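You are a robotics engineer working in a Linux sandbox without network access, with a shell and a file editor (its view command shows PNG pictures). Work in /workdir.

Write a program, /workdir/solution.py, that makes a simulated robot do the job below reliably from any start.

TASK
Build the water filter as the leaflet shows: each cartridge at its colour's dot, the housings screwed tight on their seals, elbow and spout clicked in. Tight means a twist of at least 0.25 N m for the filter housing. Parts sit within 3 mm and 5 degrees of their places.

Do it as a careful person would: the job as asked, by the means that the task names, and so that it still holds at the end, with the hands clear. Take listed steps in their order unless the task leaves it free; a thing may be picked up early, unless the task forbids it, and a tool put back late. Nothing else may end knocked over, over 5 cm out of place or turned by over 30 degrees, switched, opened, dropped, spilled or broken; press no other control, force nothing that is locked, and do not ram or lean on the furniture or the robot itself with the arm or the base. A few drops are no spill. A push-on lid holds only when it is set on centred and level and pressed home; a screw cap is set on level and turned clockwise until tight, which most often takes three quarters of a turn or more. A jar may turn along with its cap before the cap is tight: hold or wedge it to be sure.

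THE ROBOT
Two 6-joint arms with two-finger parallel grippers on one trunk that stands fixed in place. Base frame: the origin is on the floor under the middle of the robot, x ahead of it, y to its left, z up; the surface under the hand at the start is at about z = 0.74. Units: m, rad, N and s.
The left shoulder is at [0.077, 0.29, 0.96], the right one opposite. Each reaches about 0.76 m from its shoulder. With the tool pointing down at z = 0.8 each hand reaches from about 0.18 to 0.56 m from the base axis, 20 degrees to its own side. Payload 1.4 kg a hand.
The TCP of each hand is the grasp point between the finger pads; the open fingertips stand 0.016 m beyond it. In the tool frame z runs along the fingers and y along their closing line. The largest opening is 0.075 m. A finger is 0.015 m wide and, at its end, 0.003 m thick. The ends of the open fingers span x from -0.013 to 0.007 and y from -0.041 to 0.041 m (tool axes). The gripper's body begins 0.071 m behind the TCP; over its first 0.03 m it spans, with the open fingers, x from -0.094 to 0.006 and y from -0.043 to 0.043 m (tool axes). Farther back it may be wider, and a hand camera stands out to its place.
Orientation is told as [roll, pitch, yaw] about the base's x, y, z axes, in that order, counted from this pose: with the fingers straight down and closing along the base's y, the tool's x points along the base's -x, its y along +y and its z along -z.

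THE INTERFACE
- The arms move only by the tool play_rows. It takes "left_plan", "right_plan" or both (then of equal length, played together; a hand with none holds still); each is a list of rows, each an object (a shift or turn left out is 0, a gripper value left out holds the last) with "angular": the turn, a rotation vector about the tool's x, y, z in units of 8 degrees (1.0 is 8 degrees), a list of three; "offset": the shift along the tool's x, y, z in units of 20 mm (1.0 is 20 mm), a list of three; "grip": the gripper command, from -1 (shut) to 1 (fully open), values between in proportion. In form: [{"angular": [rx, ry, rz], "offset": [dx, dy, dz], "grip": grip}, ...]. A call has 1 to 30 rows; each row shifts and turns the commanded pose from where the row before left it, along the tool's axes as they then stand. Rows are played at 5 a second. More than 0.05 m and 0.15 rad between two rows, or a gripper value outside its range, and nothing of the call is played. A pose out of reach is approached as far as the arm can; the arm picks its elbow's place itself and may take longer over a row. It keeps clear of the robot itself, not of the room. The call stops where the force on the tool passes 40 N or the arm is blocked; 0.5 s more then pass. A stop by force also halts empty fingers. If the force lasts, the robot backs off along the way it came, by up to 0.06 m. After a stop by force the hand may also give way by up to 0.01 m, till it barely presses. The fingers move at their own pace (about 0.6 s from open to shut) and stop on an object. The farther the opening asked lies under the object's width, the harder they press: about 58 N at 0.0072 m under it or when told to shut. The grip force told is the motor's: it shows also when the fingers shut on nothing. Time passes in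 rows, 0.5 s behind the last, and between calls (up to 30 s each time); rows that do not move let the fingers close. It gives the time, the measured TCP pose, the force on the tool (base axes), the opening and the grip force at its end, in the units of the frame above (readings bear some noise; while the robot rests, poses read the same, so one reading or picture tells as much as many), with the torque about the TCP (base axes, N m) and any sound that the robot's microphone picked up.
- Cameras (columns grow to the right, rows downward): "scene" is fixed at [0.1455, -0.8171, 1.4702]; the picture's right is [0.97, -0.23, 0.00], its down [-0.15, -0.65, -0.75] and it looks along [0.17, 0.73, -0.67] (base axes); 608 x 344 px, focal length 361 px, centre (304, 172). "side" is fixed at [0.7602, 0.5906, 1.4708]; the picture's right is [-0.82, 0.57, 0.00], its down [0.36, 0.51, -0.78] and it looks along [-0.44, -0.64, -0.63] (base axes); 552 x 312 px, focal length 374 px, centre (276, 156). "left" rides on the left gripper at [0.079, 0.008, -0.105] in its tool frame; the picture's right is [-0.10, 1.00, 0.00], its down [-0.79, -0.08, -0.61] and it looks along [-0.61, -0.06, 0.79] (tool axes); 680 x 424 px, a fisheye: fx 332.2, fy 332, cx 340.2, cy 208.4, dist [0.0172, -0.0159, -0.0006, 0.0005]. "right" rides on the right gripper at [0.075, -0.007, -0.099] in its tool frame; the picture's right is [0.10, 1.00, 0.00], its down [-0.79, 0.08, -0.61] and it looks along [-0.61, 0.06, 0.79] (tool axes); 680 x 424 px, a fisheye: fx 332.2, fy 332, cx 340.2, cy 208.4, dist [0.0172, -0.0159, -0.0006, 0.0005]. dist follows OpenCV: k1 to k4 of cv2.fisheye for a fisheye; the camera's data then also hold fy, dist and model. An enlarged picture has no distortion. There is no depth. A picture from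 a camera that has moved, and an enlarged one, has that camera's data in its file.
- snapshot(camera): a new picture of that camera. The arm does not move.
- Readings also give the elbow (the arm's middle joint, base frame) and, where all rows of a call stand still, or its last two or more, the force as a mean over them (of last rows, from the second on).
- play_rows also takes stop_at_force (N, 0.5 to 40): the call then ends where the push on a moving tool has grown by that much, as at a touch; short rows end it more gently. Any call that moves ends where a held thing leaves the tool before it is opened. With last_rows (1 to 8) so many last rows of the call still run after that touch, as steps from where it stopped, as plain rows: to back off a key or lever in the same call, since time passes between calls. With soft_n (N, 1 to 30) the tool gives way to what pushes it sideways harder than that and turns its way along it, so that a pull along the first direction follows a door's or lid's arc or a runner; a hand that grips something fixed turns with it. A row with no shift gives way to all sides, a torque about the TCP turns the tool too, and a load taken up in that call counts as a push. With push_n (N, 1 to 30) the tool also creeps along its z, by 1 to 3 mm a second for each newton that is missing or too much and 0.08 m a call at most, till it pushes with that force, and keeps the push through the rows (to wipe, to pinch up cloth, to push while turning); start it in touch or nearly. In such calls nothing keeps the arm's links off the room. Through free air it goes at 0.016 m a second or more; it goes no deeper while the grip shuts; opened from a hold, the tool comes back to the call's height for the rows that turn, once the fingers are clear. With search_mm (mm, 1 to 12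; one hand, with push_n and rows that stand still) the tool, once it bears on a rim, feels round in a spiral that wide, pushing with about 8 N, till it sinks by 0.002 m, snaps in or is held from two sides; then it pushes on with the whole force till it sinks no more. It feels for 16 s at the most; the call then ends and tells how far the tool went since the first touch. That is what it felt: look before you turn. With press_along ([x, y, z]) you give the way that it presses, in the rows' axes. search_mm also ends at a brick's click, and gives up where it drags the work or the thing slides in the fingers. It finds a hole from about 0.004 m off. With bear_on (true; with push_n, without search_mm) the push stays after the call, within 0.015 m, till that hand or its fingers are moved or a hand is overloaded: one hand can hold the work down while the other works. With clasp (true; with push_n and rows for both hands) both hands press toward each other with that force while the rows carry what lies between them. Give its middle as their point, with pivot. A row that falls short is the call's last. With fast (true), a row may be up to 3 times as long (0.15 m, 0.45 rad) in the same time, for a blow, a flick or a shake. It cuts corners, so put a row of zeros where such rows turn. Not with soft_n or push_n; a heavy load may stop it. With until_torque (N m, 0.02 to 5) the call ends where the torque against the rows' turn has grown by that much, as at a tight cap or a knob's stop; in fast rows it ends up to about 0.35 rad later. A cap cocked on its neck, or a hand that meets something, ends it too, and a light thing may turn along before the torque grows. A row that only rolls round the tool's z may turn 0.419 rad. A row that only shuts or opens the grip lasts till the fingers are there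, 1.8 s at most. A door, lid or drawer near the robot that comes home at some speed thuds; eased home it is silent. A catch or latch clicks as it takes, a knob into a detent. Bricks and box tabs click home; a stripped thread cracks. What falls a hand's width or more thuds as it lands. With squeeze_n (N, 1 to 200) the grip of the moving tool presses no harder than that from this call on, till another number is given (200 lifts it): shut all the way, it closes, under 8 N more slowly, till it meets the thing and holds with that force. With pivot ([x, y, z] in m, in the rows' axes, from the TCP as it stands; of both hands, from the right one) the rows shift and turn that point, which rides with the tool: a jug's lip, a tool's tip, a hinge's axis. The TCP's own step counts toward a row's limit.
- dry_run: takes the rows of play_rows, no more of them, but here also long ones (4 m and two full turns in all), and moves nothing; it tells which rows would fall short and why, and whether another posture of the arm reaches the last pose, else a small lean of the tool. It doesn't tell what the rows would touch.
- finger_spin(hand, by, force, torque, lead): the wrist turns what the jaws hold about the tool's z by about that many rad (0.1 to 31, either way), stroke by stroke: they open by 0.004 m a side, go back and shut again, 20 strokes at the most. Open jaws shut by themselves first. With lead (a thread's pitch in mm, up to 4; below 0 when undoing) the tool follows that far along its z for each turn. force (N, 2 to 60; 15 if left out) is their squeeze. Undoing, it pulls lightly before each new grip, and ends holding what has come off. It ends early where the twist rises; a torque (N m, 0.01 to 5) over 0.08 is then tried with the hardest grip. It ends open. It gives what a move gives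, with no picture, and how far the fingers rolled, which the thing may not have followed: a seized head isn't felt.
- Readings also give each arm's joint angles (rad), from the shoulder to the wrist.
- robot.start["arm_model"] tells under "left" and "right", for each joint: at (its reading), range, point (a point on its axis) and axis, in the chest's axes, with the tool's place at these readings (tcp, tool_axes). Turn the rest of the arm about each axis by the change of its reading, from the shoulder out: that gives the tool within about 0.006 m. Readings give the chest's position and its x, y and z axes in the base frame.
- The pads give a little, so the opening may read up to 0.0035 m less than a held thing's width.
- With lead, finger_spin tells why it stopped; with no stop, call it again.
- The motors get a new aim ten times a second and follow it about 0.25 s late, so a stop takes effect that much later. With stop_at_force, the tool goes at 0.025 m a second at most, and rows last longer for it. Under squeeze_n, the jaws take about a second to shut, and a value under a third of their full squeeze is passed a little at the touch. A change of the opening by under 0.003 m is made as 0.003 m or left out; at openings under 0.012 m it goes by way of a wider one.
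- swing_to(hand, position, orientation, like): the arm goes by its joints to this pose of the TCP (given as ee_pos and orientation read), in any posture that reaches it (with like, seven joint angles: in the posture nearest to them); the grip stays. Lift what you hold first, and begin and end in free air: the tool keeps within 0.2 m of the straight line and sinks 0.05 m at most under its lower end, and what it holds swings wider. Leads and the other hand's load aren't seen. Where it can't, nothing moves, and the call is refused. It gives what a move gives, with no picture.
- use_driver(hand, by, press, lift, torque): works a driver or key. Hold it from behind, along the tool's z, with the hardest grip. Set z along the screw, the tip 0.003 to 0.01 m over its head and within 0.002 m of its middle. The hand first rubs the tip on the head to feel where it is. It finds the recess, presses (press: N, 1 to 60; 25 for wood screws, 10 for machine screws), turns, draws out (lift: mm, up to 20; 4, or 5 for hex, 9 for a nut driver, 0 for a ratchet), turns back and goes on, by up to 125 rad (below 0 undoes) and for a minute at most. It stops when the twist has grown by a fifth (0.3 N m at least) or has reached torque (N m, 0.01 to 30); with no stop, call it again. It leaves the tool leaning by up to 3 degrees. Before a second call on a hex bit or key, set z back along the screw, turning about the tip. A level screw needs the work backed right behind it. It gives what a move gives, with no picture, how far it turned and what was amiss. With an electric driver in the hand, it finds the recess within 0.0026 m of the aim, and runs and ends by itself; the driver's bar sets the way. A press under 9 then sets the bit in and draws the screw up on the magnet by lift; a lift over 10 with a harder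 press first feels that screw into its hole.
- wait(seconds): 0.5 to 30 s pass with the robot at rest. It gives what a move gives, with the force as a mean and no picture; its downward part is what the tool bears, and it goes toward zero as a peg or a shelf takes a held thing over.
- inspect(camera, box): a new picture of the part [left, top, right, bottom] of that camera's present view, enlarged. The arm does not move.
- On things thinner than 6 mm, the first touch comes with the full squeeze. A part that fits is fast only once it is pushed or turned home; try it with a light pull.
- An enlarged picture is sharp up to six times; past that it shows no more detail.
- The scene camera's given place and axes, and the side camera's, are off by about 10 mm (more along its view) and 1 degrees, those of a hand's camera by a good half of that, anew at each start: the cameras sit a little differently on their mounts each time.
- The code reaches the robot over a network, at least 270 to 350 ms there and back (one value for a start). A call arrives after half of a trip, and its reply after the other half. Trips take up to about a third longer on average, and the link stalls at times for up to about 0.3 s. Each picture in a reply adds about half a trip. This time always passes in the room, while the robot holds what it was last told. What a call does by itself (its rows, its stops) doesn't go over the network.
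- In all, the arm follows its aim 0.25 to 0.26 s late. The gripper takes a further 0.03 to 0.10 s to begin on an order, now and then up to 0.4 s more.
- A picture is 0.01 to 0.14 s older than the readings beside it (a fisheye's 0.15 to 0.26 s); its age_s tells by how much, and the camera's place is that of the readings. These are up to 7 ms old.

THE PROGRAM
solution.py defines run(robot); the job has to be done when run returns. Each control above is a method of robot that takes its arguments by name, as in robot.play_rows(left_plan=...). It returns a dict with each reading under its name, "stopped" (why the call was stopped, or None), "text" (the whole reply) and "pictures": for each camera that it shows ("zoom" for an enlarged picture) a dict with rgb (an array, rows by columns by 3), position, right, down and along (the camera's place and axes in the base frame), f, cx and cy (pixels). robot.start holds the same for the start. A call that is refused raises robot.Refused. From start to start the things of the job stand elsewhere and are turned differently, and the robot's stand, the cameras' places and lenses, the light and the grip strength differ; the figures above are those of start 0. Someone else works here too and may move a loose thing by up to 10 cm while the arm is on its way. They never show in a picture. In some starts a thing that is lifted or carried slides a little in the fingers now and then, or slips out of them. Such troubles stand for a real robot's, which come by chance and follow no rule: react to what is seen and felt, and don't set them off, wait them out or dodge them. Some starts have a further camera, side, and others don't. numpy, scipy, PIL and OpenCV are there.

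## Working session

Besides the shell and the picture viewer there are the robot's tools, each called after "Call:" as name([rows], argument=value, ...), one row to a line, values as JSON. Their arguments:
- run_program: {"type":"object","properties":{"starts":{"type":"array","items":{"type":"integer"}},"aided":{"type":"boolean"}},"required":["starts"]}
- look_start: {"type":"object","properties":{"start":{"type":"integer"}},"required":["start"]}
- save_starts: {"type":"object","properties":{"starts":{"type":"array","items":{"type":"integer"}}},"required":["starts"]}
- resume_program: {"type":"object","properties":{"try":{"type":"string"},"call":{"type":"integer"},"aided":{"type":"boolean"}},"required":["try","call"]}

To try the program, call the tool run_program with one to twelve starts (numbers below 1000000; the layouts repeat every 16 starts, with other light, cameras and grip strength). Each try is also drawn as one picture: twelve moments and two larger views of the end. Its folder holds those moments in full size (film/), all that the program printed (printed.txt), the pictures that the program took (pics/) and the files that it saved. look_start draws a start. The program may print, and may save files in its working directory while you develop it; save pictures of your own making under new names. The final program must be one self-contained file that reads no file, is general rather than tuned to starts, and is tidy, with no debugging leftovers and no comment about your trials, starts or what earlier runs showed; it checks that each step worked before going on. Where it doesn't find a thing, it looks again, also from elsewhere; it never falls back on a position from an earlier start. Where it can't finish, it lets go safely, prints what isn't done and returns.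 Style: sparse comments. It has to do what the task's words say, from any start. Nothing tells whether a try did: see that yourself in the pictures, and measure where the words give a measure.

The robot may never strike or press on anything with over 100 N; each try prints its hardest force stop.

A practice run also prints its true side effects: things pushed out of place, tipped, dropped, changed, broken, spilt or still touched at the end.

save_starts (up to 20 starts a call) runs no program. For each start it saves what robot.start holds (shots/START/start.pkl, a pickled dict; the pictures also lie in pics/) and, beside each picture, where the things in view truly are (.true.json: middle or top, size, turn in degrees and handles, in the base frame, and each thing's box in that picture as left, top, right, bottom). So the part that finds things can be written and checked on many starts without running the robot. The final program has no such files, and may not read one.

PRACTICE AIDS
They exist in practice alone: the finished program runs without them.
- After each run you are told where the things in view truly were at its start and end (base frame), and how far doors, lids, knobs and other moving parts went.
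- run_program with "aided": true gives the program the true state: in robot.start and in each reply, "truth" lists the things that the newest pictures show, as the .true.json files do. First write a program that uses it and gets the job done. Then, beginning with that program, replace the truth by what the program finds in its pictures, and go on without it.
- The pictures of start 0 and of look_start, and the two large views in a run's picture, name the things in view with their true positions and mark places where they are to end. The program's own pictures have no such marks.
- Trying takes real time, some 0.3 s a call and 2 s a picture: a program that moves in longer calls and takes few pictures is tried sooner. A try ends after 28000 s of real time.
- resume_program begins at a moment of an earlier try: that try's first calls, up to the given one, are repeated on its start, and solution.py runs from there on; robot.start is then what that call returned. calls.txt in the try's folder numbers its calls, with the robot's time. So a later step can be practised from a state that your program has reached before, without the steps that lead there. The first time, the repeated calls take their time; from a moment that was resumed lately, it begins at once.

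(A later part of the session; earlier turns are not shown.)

```bash
cd /workdir && cat src/g_cal.py src/g_map.py src/h_job.py src/i_see.py
```

```text
# ---------------------------------------------------------------- calibration

def flat_move(x):
    """A shift along the table and a turn about the upright."""
    return pose(rot(EZ * x[2]), (x[0], x[1], 0))


def root(info):
    values, vectors = np.linalg.eigh(info)
    return np.sqrt(np.maximum(values, 0))[:, None] * vectors.T


def twist(T):
    return np.concatenate([T[..., :3, 3], rotvec(T)], -1)


def fit_mount(arm, views):
    """Where the camera sits on the hand, from the outline of the open fingers."""
    tool = inv(arm.mount)
    for view in views:
        view.blocked[:] = 9
    terms = [(v, lambda eye, v=v: finger_outline(eye, v.width), lambda x: nudge(x) @ tool) for v in views]
    fits = []
    for depth in (0.0, -0.007, 0.007):
        fit = Fit(terms, [0.006] * 3 + [0.006] * 3, [0, 0, depth, 0, 0, 0])
        fit.coarse(40, together=True)
        fits.append(fit.refine((10, 8, 6, 4, 3, 2)))
    best = max(fits, key=lambda fit: fit.share)
    arm.mount = inv(nudge(best.x) @ tool)
    arm.fingers = arm.mount.copy(), best.info / len(views) + np.diag(best.spread ** -2)
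    for view in views:
        block_gripper(view, inv(arm.mount), view.width)
    return best.share


def camera_pose(view):
    arm = view.arm
    return arm.chain.fk(view.reading + arm.error(view.reading)) @ arm.mount


def sight_base(view, base, doubt=1.0):
    """The base's pose in one camera's frame, with the fit that tells how sure it is."""
    X = inv(camera_pose(view)) @ base
    fit = Fit([(view, base_outline, lambda x: nudge(x) @ X)], np.array([0.008] * 3 + [0.05] * 3) * doubt)
    if doubt > 0.3:
        fit.coarse(40 * doubt, 3)
    fit.refine((10, 8, 6, 4, 3, 2, 2) if doubt > 0.3 else (5, 4, 3, 2, 2))
    return nudge(fit.x) @ X, fit


def calibrate(arms, sightings, base):
    """Joint errors, camera mounts and the base's pose that best explain (view, base in camera, info)."""
    per_arm = np.r_[[0.012] * 3, 0.035, 0.035, 0.045, 1e-6, 0.0007, 0.0007, [0.003] * 3,
                    0.0015, 0.0015, 0.002, 0.004, 0.004, 1e-6, [0.01] * 6]
    spread = np.r_[per_arm, per_arm, 0.05, 0.05, 0.3]
    floor = np.diag([0.0004] * 3 + [0.002] * 3) ** 2
    sets = []
    for arm in arms:
        own = [s for s in sightings if s[0].arm is arm]
        q = np.array([s[0].reading for s in own]).reshape(-1, 6)
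        weights = [root(np.linalg.inv(np.linalg.inv(s[2] + 100 * np.eye(6)) + floor)) for s in own]
        sets.append((q, arm.weight_torque(q) if own else q, np.array([s[1] for s in own]), np.array(weights)))

    def misses(x):
        prior, seen = [(x / spread)[-3:]], [np.zeros((0, 6))]
        for arm, e, (q, torque, found, weights) in zip(arms, x[:-3].reshape(2, -1), sets):
            prior += [e[:18] / per_arm[:18], root(arm.fingers[1]) @ e[18:]]
            if len(q):
                tool = arm.footing(e[12:18]) @ arm.motors.fk(q + e[:6] + (FLEX + e[6:12]) * torque)
                X = nudge(e[18:]) @ inv(tool @ arm.fingers[0]) @ base @ flat_move(x[-3:])
                seen.append((weights @ twist(X @ inv(found))[..., None])[..., 0])
        return np.concatenate(prior), np.vstack(seen)

    x = np.zeros(len(spread))
    for scale in (1e5, 1e3, 100, 30, 15, 15):
        prior, r = misses(x)
        flat = lambda prior, seen: np.r_[prior, (seen / np.sqrt(1 + dot(r, r) / scale)[:, None]).ravel()]
        J = np.stack([(flat(*misses(x + d)) - flat(prior, r)) * 1e3 for d in np.diag(spread * 1e-3)], 1)
        x = x - spread * np.linalg.solve(J.T @ J, J.T @ flat(prior, r))
    for arm, e in zip(arms, x[:-3].reshape(2, -1)):
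        arm.offset, arm.flex, arm.mount = e[:6], FLEX + e[6:12], arm.fingers[0] @ inv(nudge(e[18:]))
        arm.chain = Chain(arm.model, arm.footing(e[12:18]) @ arm.chest)
    return base @ flat_move(x[-3:])


# ---------------------------------------------------------------- finding things on the table

# Each colour: its tint against the table's, and the range in which that begins to count.
COLOURS = {'red': (RED, 0.2, 0.6), 'blue': (BLUE, 0.2, 0.6), 'wood': (WOOD, 0.05, 0.3),
           'clear': (BLUE, -0.04, 0.12)}


class Chart:
    """Level maps of the work area, put together from several pictures."""
    STEP, LEVELS = 0.003, TABLE + np.array([0.002, 0.01, 0.028, 0.098, 0.114])
    X, Y = np.arange(0.09, 0.84, STEP), np.arange(-0.72, 0.72, STEP)

    def __init__(self, views):
        self.views, self.layers = views, {}
        for view in views:
            uv, weight = self.cells(view, TABLE)
            light = np.log(sample(view.soft, uv) + 8)[weight > 0.1]
            view.table = np.median(light, 0) if len(light) > 200 else np.log(np.median(view.soft, (0, 1)) + 8)

    def cells(self, view, z, every=6):
        x, y = self.X[::every], self.Y[::every]
        world = np.stack(np.broadcast_arrays(x[:, None], y, z), -1)
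        p = apply(inv(view.T), world)
        depth = np.linalg.norm(p, axis=-1)
        uv = view.pixel(p)
        steep = (view.T[2, 3] - z) / depth
        return uv, view.clear(uv, depth) * np.minimum(1, 0.35 / depth) ** 2 * np.clip(2 * steep - 0.6, 0, 1)

    def level(self, z):
        """The pictures' mean at this height: the direction of edges (as a doubled angle), and each colour."""
        if z not in self.layers:
            sums, total = np.zeros((len(self.X), len(self.Y), 2 + len(COLOURS)), np.float32), 0.15
            for view in self.views:
                uv, weight = self.cells(view, z, 1)
                shown, total = weight > 0, total + weight
                if shown.any():
                    a, b = (unit(np.gradient(uv, axis=k)[shown]) for k in (0, 1))
                    xx, xy, yy = sample(view.edges(), uv[shown]).T
                    form = lambda a, b: (xx * a[:, 0] * b[:, 0] + yy * a[:, 1] * b[:, 1]
                                         + xy * (a[:, 0] * b[:, 1] + a[:, 1] * b[:, 0]))
                    colour = np.log(sample(view.soft, uv[shown]) + 8) - view.table
                    maps = [form(a, a) - form(b, b), 2 * form(a, b)]
                    maps += [ramp(colour @ tint, low, high) for tint, low, high in COLOURS.values()]
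                    sums[shown] += (np.array(maps) * weight[shown]).T
            self.layers[z] = dict(zip(['cos', 'sin', *COLOURS], cv2.split(sums / total[..., None].astype(np.float32))))
        return self.layers[z]

    def match(self, thing, T):
        """For each cell: how well the maps agree with the thing standing there as T has it at the origin."""
        rows = thing.outline(apply(inv(T), [0, 0, 3.0]))
        p, t = apply(T, rows[:, :3]), rows[:, 3:6] @ T[:3, :3].T
        z = min(self.LEVELS, key=lambda level: abs(level - np.median(p[rows[:, 12] > 0, 2])))
        keep = (rows[:, 12] > 0) & (np.abs(p[:, 2] - z) < 0.022)
        n = int(thing.reach / self.STEP) + 8
        at, angle = tuple(np.round(p[keep, :2].T / self.STEP).astype(int) + n), 2 * np.arctan2(t[keep, 1], t[keep, 0])
        fit = lambda name, kernel: cv2.filter2D(self.level(z)[name], -1, kernel.astype(np.float32),
                                                borderType=cv2.BORDER_CONSTANT)
        cos, sin = np.zeros((2, 2 * n + 1, 2 * n + 1))
        np.add.at(cos, at, -np.cos(angle) / len(angle))
        np.add.at(sin, at, -np.sin(angle) / len(angle))
        score = fit('cos', cos) + fit('sin', sin)
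        if not thing.colour:
            return score
        s = np.arange(-n, n + 1) * self.STEP
        cells = np.stack(np.broadcast_arrays(s[:, None], s, apply(T, thing.middle)[2]), -1)
        d = np.min([solid.moved(T).distance(cells) for solid in thing.coloured], 0)
        core, ring, side = d < 0.001, (d > 0.004) & (d < 0.018), cells[..., :2] @ unit(T[:2, 0])
        around = np.maximum(*[fit(thing.colour, half / half.sum()) for half in (ring & (side > 0), ring & (side < 0))])
        return np.sqrt(np.maximum(fit(thing.colour, core / core.sum()) - around, 0) * np.maximum(score + 0.25, 0))

    def guesses(self, thing, free=None):
        """The likeliest poses of a thing, best first; the cells that are free may change on the way."""
        poses, best, index = [], [], []
        for rest, turn in thing.rests:
            poses.append(spin(np.linspace(-turn, turn, int(2 * turn * thing.reach / 0.006) + 1)) @ rest)
            scores = np.array([self.match(thing, T) for T in poses[-1]])
            best.append(scores.max(0))
            index.append(scores.argmax(0))
        best = np.array(best)
        while True:
            if free is not None:
                best *= free
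            k, i, j = np.unravel_index(best.argmax(), best.shape)
            yield float(best[k, i, j]), shift([self.X[i], self.Y[j], 0]) @ poses[k][index[k][i, j]]
            best[k, np.hypot(self.X[:, None] - self.X[i], self.Y - self.Y[j]) < min(0.7 * thing.reach + 0.01, 0.06)] = 0


def shown_points(view, T, outline):
    X = inv(view.T) @ T
    return place_outline(view, X, outline(inv(X)[:3, 3]))[2].sum() * min(1, 0.3 / norm(X[:3, 3]))


def find_base(views):
    """The base's pose as one of the pictures has it, or None."""
    best = 0.5, None
    guesses = islice(Chart(views).guesses(Base('base')), 4)
    for guess in [T @ spin(flip) for _, T in guesses for flip in (0, np.pi)]:
        for view in sorted(views, key=lambda v: -shown_points(v, guess, base_outline))[:3]:
            for yaw in (0, -0.08, 0.08):
                X, fit = sight_base(view, guess @ spin(yaw))
                if fit.count > 100 and fit.share > best[0]:
                    T = view.T @ X
                    best = fit.share, shift([*T[:2, 3], TABLE]) @ spin(np.arctan2(T[1, 0], T[0, 0]))
        if best[0] > 0.8:
            break
    return best[1]


def sight(thing, view, T, spread):
    """A fit of one picture that moves a lying thing along the table; the rest is the camera's error."""
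    middle = shift(apply(T, thing.middle))
    before, after = inv(view.T) @ middle, inv(middle) @ T
    fit = Fit([(view, thing.outline, lambda x: before @ nudge(x) @ after)],
              [spread, spread, 0.0012, 0.006, 0.006, min(spread / thing.reach, 0.15)])
    reach = np.clip(2.5 * spread * 332 / norm(before[:3, 3]), 4, 16)
    return fit.search(reach).search(reach / 2).refine((2, 2))


def locate(thing, views, T, spread=0.005, most=4):
    """How well the pictures show a thing that lies about at T, and where they have it."""
    shown = np.array([shown_points(view, T, thing.outline) for view in views])
    best = [views[k] for k in np.argsort(-shown)[:most] if shown[k] > max(0.4 * shown.max(), 8)]
    if not best:
        return 0.0, T
    for _ in range(3):
        fits = [sight(thing, view, T, spread) for view in best]
        x, share = np.array([fit.x for fit in fits]), np.array([fit.share for fit in fits])
        agree = np.ones(len(fits))
        for _ in range(3):
            weight = share ** 4 * agree + 1e-9
            mean = weight @ x / weight.sum()
            agree = 1 / (1 + (np.linalg.norm((x - mean) * [1, 1, 0, 0, 0, thing.reach], axis=1) / 0.006) ** 4)
        middle = shift(apply(T, thing.middle))
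        T = middle @ flat_move(mean[[0, 1, 5]]) @ inv(middle) @ T
        if norm(mean * [1, 1, 0, 0, 0, thing.reach]) < 0.6 * spread:
            break
    return float(np.mean(share * agree)), T


def colour_at(views, points):
    """The middling colour of these points against the table's."""
    seen = [np.zeros((1, 3))]
    for view in views:
        p = apply(inv(view.T), points)
        uv, depth = view.pixel(p), np.linalg.norm(p, axis=1)
        ok = view.clear(uv, depth) & (depth < 0.5)
        if ok.any():
            seen.append(np.log(sample(view.soft, uv[ok]) + 8) - view.table)
    return np.median(np.vstack(seen), 0)


def colour_names(colours):
    """Which of three colours is the green, the white and the black one."""
    green = int(np.argmax([c @ GREEN for c in colours]))
    white = max((k for k in range(3) if k != green), key=lambda k: colours[k].sum())
    return ['green' if k == green else 'white' if k == white else 'black' for k in range(3)]


def footprint(things, margin=0.0):
    """The cells of a chart that these things stand on."""
    cells = np.stack(np.broadcast_arrays(Chart.X[:, None], Chart.Y, TABLE + 0.004), -1)
    taken = np.zeros(cells.shape[:2], bool)
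    for thing in things:
        for solid in thing.solids:
            solid = solid.moved(thing.T)
            cells[..., 2] = solid.T[2, 3]
            taken |= solid.distance(cells) < margin
    return taken


def behind(outline, T, things):
    """The outline of a thing at T, less what these things hide."""
    rods = [solid.moved(inv(T) @ thing.T) for thing in things for solid in thing.solids if len(solid.half) == 2]

    def shape(eye):
        rows = outline(eye)
        for solid in rods:
            a, b = apply(solid.T, [-EZ * solid.half[1], EZ * solid.half[1]])
            rows[hidden(rows[:, :3], eye, a, b, solid.half[0] + 0.001), 12] = 0
        return rows
    return shape


# ---------------------------------------------------------------- looking and getting about

WORK_AREA = np.stack(grid(np.arange(0.18, 0.72, 0.04), np.arange(-0.62, 0.63, 0.04), [TABLE + 0.02]), 1)
UNSEEN = [box([0.15, -1, 0.7], [0.9, 1, 0.865]),
          Solid(shift([0.57, 0, TABLE]) @ spin(0.63, EY) @ shift([0.2, 0, 0.17]), [0.2, 0.6, 0.17])]


class Cell(Rig):
    """The robot among the things that it knows of."""

    def __init__(self, robot):
        super().__init__(robot)
        self.things, self.unseen = [], UNSEEN

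    def solids(self, skip=()):
        known = [t for t in self.things if t.T is not None and t not in skip and all(a.held is not t for a in self.arms)]
        return self.unseen + [s.moved(t.T) for t in known for s in t.solids]

    def parked(self, arm):
        return arm.chain.ik(tool_down([0.27, 0.43 * arm.side, 1.06], 0.4 * arm.side, 0.3))

    def space(self, arm, skip=(), alone=False, **shape):
        """alone: as it is once the other arm is parked."""
        other = self.other(arm)
        return Space(arm, self.solids(skip), other.balls(self.parked(other) if alone else other.q), **shape)

    def go(self, arm, q, skip=(), make_way=True):
        """Takes the arm through free air to these joint angles."""
        space, other = self.space(arm, skip), self.other(arm)
        in_way = ball_gaps(*arm.balls(q), *space.other) < 0.02
        way = None if in_way and make_way else space.route(arm.q, q, self.rng)
        if way is None and make_way and joint_length(other.q - self.parked(other)) > 0.03:
            self.park(other)
            return self.go(arm, q, skip, False)
        if way is None:
            way = space.route(arm.q, q, self.rng, room=0.008)
        if way is None:
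            raise Trouble(f'no free way for the {arm.name} arm')
        legs = [np.linspace(a, b, int(joint_length(b - a) / 0.1) + 2)[1:] for a, b in zip(way[:-1], way[1:])]
        self.follow(arm, np.vstack([np.vstack([leg, leg[-1]]) for leg in legs]))

    def park(self, arm):
        if joint_length(arm.q - self.parked(arm)) > 0.03:
            self.go(arm, self.parked(arm), make_way=False)

    def viewpoints(self, space, targets, near, far, low=0.15, count=250):
        """Joint angles of free poses whose camera looks at one of the targets, and the cameras' poses."""
        arm, rng, n = space.arm, self.rng, 30 * count
        targets = np.atleast_2d(targets)
        up, azimuth = rng.uniform(low, 1, n), rng.uniform(-np.pi, np.pi, n)
        back = np.stack([np.sqrt(1 - up ** 2) * np.cos(azimuth), np.sqrt(1 - up ** 2) * np.sin(azimuth), up], 1)
        eye = targets[rng.integers(len(targets), size=n)] + back * rng.uniform(near, far, (n, 1))
        cameras = frame(-back, rng.normal(size=(n, 3)), eye) @ spin(-0.22, EX)
        q = arm.chain.ik(cameras @ inv(arm.mount))
        keep = np.flatnonzero((arm.chain.margin(q) > 0.06) & (np.abs(q[:, 0]) < 1.4))[:2 * count]
        keep = keep[space.clearance(q[keep]) > 0.025][:count]
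        return q[keep], cameras[keep]

    def scan(self, cells, count, near=0.28, far=0.4):
        """Pictures that show these places, each from several sides."""
        options, shown = [], []
        for arm in self.arms:
            if arm.held:
                continue
            q, cameras = self.viewpoints(self.space(arm, alone=True), cells, near, far, low=0.6)
            block_gripper(arm.lens, inv(arm.mount), OPEN)
            p = apply(inv(cameras), cells)
            depth = np.linalg.norm(p, axis=-1)
            ray = unit(cameras[:, None, :3, 3] - cells)
            worth = arm.lens.clear(arm.lens.pixel(p), depth) * np.minimum(1, near / depth) ** 2 * ray[..., 2]
            sides = np.maximum(0, 0.35 + ray[..., :2] @ np.array([[1, -1, 0, 0], [0, 0, 1, -1]]))
            options += [(arm, each) for each in q]
            shown.append(worth[..., None] * sides)
        shown, total, chosen = np.concatenate(shown), 0, []
        for _ in range(min(count, len(options))):
            both = total + shown
            best = (np.sqrt(both).sum((1, 2)) + 2 * np.sqrt(both.sum(2)).sum(1)).argmax()
            total, shown[best] = both[best], 0
            chosen.append(options[best])
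        return self.visit(chosen)

    def visit(self, stops, at=None, size=0.1):
        """A picture from each of these (arm, joint angles) that can be got to."""
        views = []
        for arm in self.arms:
            own = [q for a, q in stops if a is arm]
            while own:
                q = own.pop(int(np.argmin([joint_length(q - arm.q) for q in own])))
                try:
                    self.go(arm, q)
                except Trouble:
                    continue
                views.append(self.look(arm, at, size))
        return views

    def calibrate(self, views):
        """Finds the base, and learns from its pictures where the hands and their cameras truly are."""
        for arm in self.arms:
            own = [v for v in views if v.arm is arm]
            fit_mount(arm, own[:6])
        base, sightings = None, {}
        for attempt in range(4):
            for view in views:
                view.T = camera_pose(view)
            if base is None:
                base = find_base(views)
            if base is None:
                views += self.scan(WORK_AREA[np.abs(WORK_AREA[:, 1]) < 0.3], 4)
                continue
            base = self.learn(views, sightings, base)
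            wanted = [(arm, q) for arm in self.arms for q in self.new_postures(arm, base, sightings)]
            if not wanted:
                break
            views += self.visit(wanted)
            base = self.learn(views, sightings, base)
        if base is None:
            raise Trouble('the base was not found')
        for view in views:
            view.T = camera_pose(view)
        return base

    def learn(self, views, sightings, base):
        for doubt in (1.0, 0.5):
            for view in views:
                view.T = camera_pose(view)
                if view not in sightings and shown_points(view, base, base_outline) > 70:
                    X, fit = sight_base(view, base, doubt)
                    if fit.share > 0.65 and fit.count > 70:
                        sightings[view] = view, X, fit.info
            base = calibrate(self.arms, list(sightings.values()), base)
        return base

    def new_postures(self, arm, base, sightings):
        """Looks at the base from postures unlike those that it was seen from."""
        known = [view.reading for view in sightings if view.arm is arm]
        if len(known) >= 8:
            return []
        q, _ = self.viewpoints(self.space(arm, alone=True), apply(base, SEATS + EZ * 0.03), 0.2, 0.32, low=0.5)
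        chosen = []
        for _ in range(min(9 - len(known), len(q))):
            apart = np.linalg.norm((q[:, None] - np.array(known + chosen + [arm.q])) * [1, 1, 1, 1, 1, 0.5], axis=-1)
            chosen.append(q[apart.min(1).argmax()])
        return chosen


# ---------------------------------------------------------------- keeping track of the things

class Watch(Cell):
    """Knows where the things of the job are."""

    def __init__(self, robot):
        super().__init__(robot)
        self.base, self.leaflet, self.rest = Base('base'), Leaflet('leaflet'), Rest('wooden rest')
        self.seals = [Seal('seal') for _ in SEATS]
        self.cartridges = [Cartridge('cartridge') for _ in SEATS]
        self.housings = [Housing('housing') for _ in SEATS]
        self.elbow, self.spout = Elbow('elbow'), Spout('spout')
        self.things = [self.base, self.leaflet, *self.cartridges, *self.seals, self.elbow, *self.housings,
                       self.spout, self.rest]
        self.dots = None

    def missing(self):
        return [t for t in self.things if t.T is None]

    def survey(self):
        views = self.scan(WORK_AREA, 16)
        self.base.T = self.calibrate(views)
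        self.search(views)
        dots = apply(self.base.T, SEATS * [1, 0, 0] + [0, DOT_Y, PLATE[2]])
        self.dots = colour_names([colour_at(views, dot + ball_ring(0, 0.004, 0, 5)[:, :3]) for dot in dots])
        shades = [colour_at(views, apply(c.T, ball_ring(0.085, 0.0135, 0, 8)[:, :3])) for c in self.cartridges]
        for cartridge, shade in zip(self.cartridges, colour_names(shades)):
            cartridge.name, cartridge.shade = f'{shade} cartridge', shade

    def search(self, views):
        """Looks in these pictures, and then in more, till every thing is found."""
        for attempt in range(4):
            self.unseen = UNSEEN if self.leaflet.T is None else UNSEEN[:1]
            chart = Chart(views)
            for kind in dict.fromkeys(type(t) for t in self.missing()):
                self.seek(chart, [t for t in self.missing() if type(t) is kind])
            if not self.missing():
                self.unseen = []
                return
            views += self.scan(WORK_AREA, 10)
        raise Trouble('not found: ' + ', '.join(t.name for t in self.missing()))

    def seek(self, chart, wanted):
        kind = wanted[0]
        others = lambda: [t for t in self.things if t.T is not None and not self.holder(t)
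                          and {type(t), type(kind)} != {Seal, Rest}]
        free = ~footprint(others(), 0.008) & (chart.X[:, None] > 0.16) & (np.abs(chart.Y) < 0.66)
        if kind is self.leaflet:
            free &= chart.X[:, None] > self.base.T[0, 3]
        doubtful = []

        def accept(T):
            thing = wanted.pop(0)
            thing.T = T
            free[footprint([thing], 0.012)] = False

        for score, guess in islice(chart.guesses(kind, free), 8 + 5 * len(wanted)):
            share, T = locate(kind, chart.views, guess)
            if share > kind.sure and not self.overlaps(kind, T, others()):
                accept(T)
            else:
                doubtful.append((score * share, share, T))
            if not wanted:
                return
        for _, share, T in sorted(doubtful, key=lambda d: -d[0])[:2 + len(wanted)]:
            if wanted and share > 0.3 and not self.overlaps(kind, T, others()):
                share, T = locate(kind, self.close_looks(kind, T, 2), T) if isinstance(kind, Part) else (1, T)
                if share > kind.sure - 0.15:
                    accept(T)

    def overlaps(self, thing, T, others):
        inner = [(T @ solid.T)[:3, 3] for solid in thing.solids] + [apply(T, thing.middle)]
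        return any(solid.moved(t.T).distance(np.array(inner)).min() < -0.001 for t in others for solid in t.solids)

    def holder(self, thing):
        return next((arm for arm in self.arms if arm.held is thing), None)

    def in_sight(self, arm, cameras, points, skip=()):
        """For each camera pose, the share of the points that nothing hides."""
        eyes = cameras[:, :3, 3]
        block_gripper(arm.lens, inv(arm.mount), arm.width)
        p = apply(inv(cameras), points)
        shown = arm.lens.clear(arm.lens.pixel(p), np.linalg.norm(p, axis=-1))
        arm.lens.blocked[:] = 9
        rays = points[:, None] + unit(eyes[:, None] - points)[:, :, None] * np.arange(0.012, 0.17, 0.012)[:, None]
        other = self.other(arm)
        places, radii = other.balls(other.q, load=np.zeros((0, 4)))
        rays = rays.reshape(-1, *rays.shape[2:])
        zero = np.zeros(rays.shape[1])
        known = [solid for solid in self.solids(skip) if solid not in self.unseen]
        free = np.minimum(solid_gaps(rays, zero, known), ball_gaps(rays, zero, places, radii + 0.002)) > 0
        return (shown & free.reshape(shown.shape)).mean(1)

    def good_view(self, arm, points, skip, unlike=(), near=0.17, far=0.36, low=0.3, alone=False):
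        """The worth and joint angles of a look at these points, from a side unlike those given."""
        middle = points.mean(0)
        q, cameras = self.viewpoints(self.space(arm, alone=alone), middle, near, far, low, 200)
        if not len(q):
            return 0.0, None
        way = cameras[:, :3, 3] - middle
        worth = self.in_sight(arm, cameras, points, skip) ** 2 * (near / np.linalg.norm(way, axis=1)) ** 0.5
        for side in unlike:
            worth *= np.linalg.norm(np.cross(unit(way), unit(side)), axis=1) ** 2
        worth *= 1 - 0.15 * np.minimum(joint_length(q - arm.q), 1)
        return worth.max(), q[worth.argmax()]

    def close_looks(self, thing, T, count):
        """Enlarged pictures of what lies at T, from several sides."""
        points, views = apply(T, thing.balls[::len(thing.balls) // 6 + 1, :3]), []
        for _ in range(count):
            unlike = [view.T[:3, 3] - points.mean(0) for view in views]
            options = [(*self.good_view(arm, points, [thing], unlike, low=0.6, alone=True), arm)
                       for arm in self.arms if not arm.held]
            worth, q, arm = max(options, key=lambda option: option[0])
            if worth > 0:
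                views += self.visit([(arm, q)], apply(T, thing.middle), thing.reach + 0.025)
        return views

    def find_again(self, thing):
        """Looks for a thing that isn't where it was, first near that place."""
        last, thing.T = apply(thing.T, thing.middle), None
        near = np.linalg.norm((WORK_AREA - last)[:, :2], axis=1) < 0.2
        self.unseen = UNSEEN[:1]
        self.search(self.scan(WORK_AREA[near] if near.any() else WORK_AREA, 6))

    def gauge(self, arm, views, doubt=1.0, against_base=True):
        """Refines how a part sits in the hand, and where that is against the base.

        Returns the share of its outline that was found. The base is taken as known and the cameras' places as
        slightly wrong; the grasp that is kept includes the arm's own error in this posture.
        """
        part, tool, grasp = arm.held, arm.T, arm.grasp
        part.T = tool @ inv(grasp)
        spread = np.r_[np.array([0.002, 0.0008, 0.002, 0.015, 0.06, 0.015]) * doubt,
                       np.tile([0.0012] * 3 + [0.004] * 3, len(views))]
        if not part.round:
            spread[3:6] = np.maximum(spread[3:6], 0.05 * doubt * np.abs(grasp[2, :3]))
        near = [t for t in self.things if t is not self.base and t.T is not None and norm(t.T[:3, 3] - part.T[:3, 3]) < 0.3]
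        focus = shift(part.T[:3, 3])
        error = lambda x, k: focus @ nudge(x[6 * k + 6:6 * k + 12]) @ inv(focus)
        held = lambda x: tool @ nudge(x[:6]) @ inv(grasp)
        own = next(k for k, view in enumerate(views) if view.arm is arm)
        part_terms, base_terms = [], []
        for k, view in enumerate(views):
            to_camera = inv(view.T)
            part_terms.append((view, behind(part.outline, part.T, [t for t in near + [self.base] if t is not part]),
                               lambda x, k=k, C=to_camera: C @ inv(error(x, k)) @ error(x, own) @ held(x)))
            base_terms.append((view, behind(self.base.outline, self.base.T, near),
                               lambda x, k=k, C=to_camera: C @ inv(error(x, k)) @ self.base.T))
        base_terms *= against_base
        fit = Fit(base_terms, spread).search(5).refine((3, 2))
        fit = Fit(part_terms + base_terms, spread, fit.x).search(8 * doubt ** 0.5).search(4).refine((3, 2, 2))
        part.T = error(fit.x, own) @ held(fit.x)
        arm.grasp = inv(part.T) @ tool
        return fit
```

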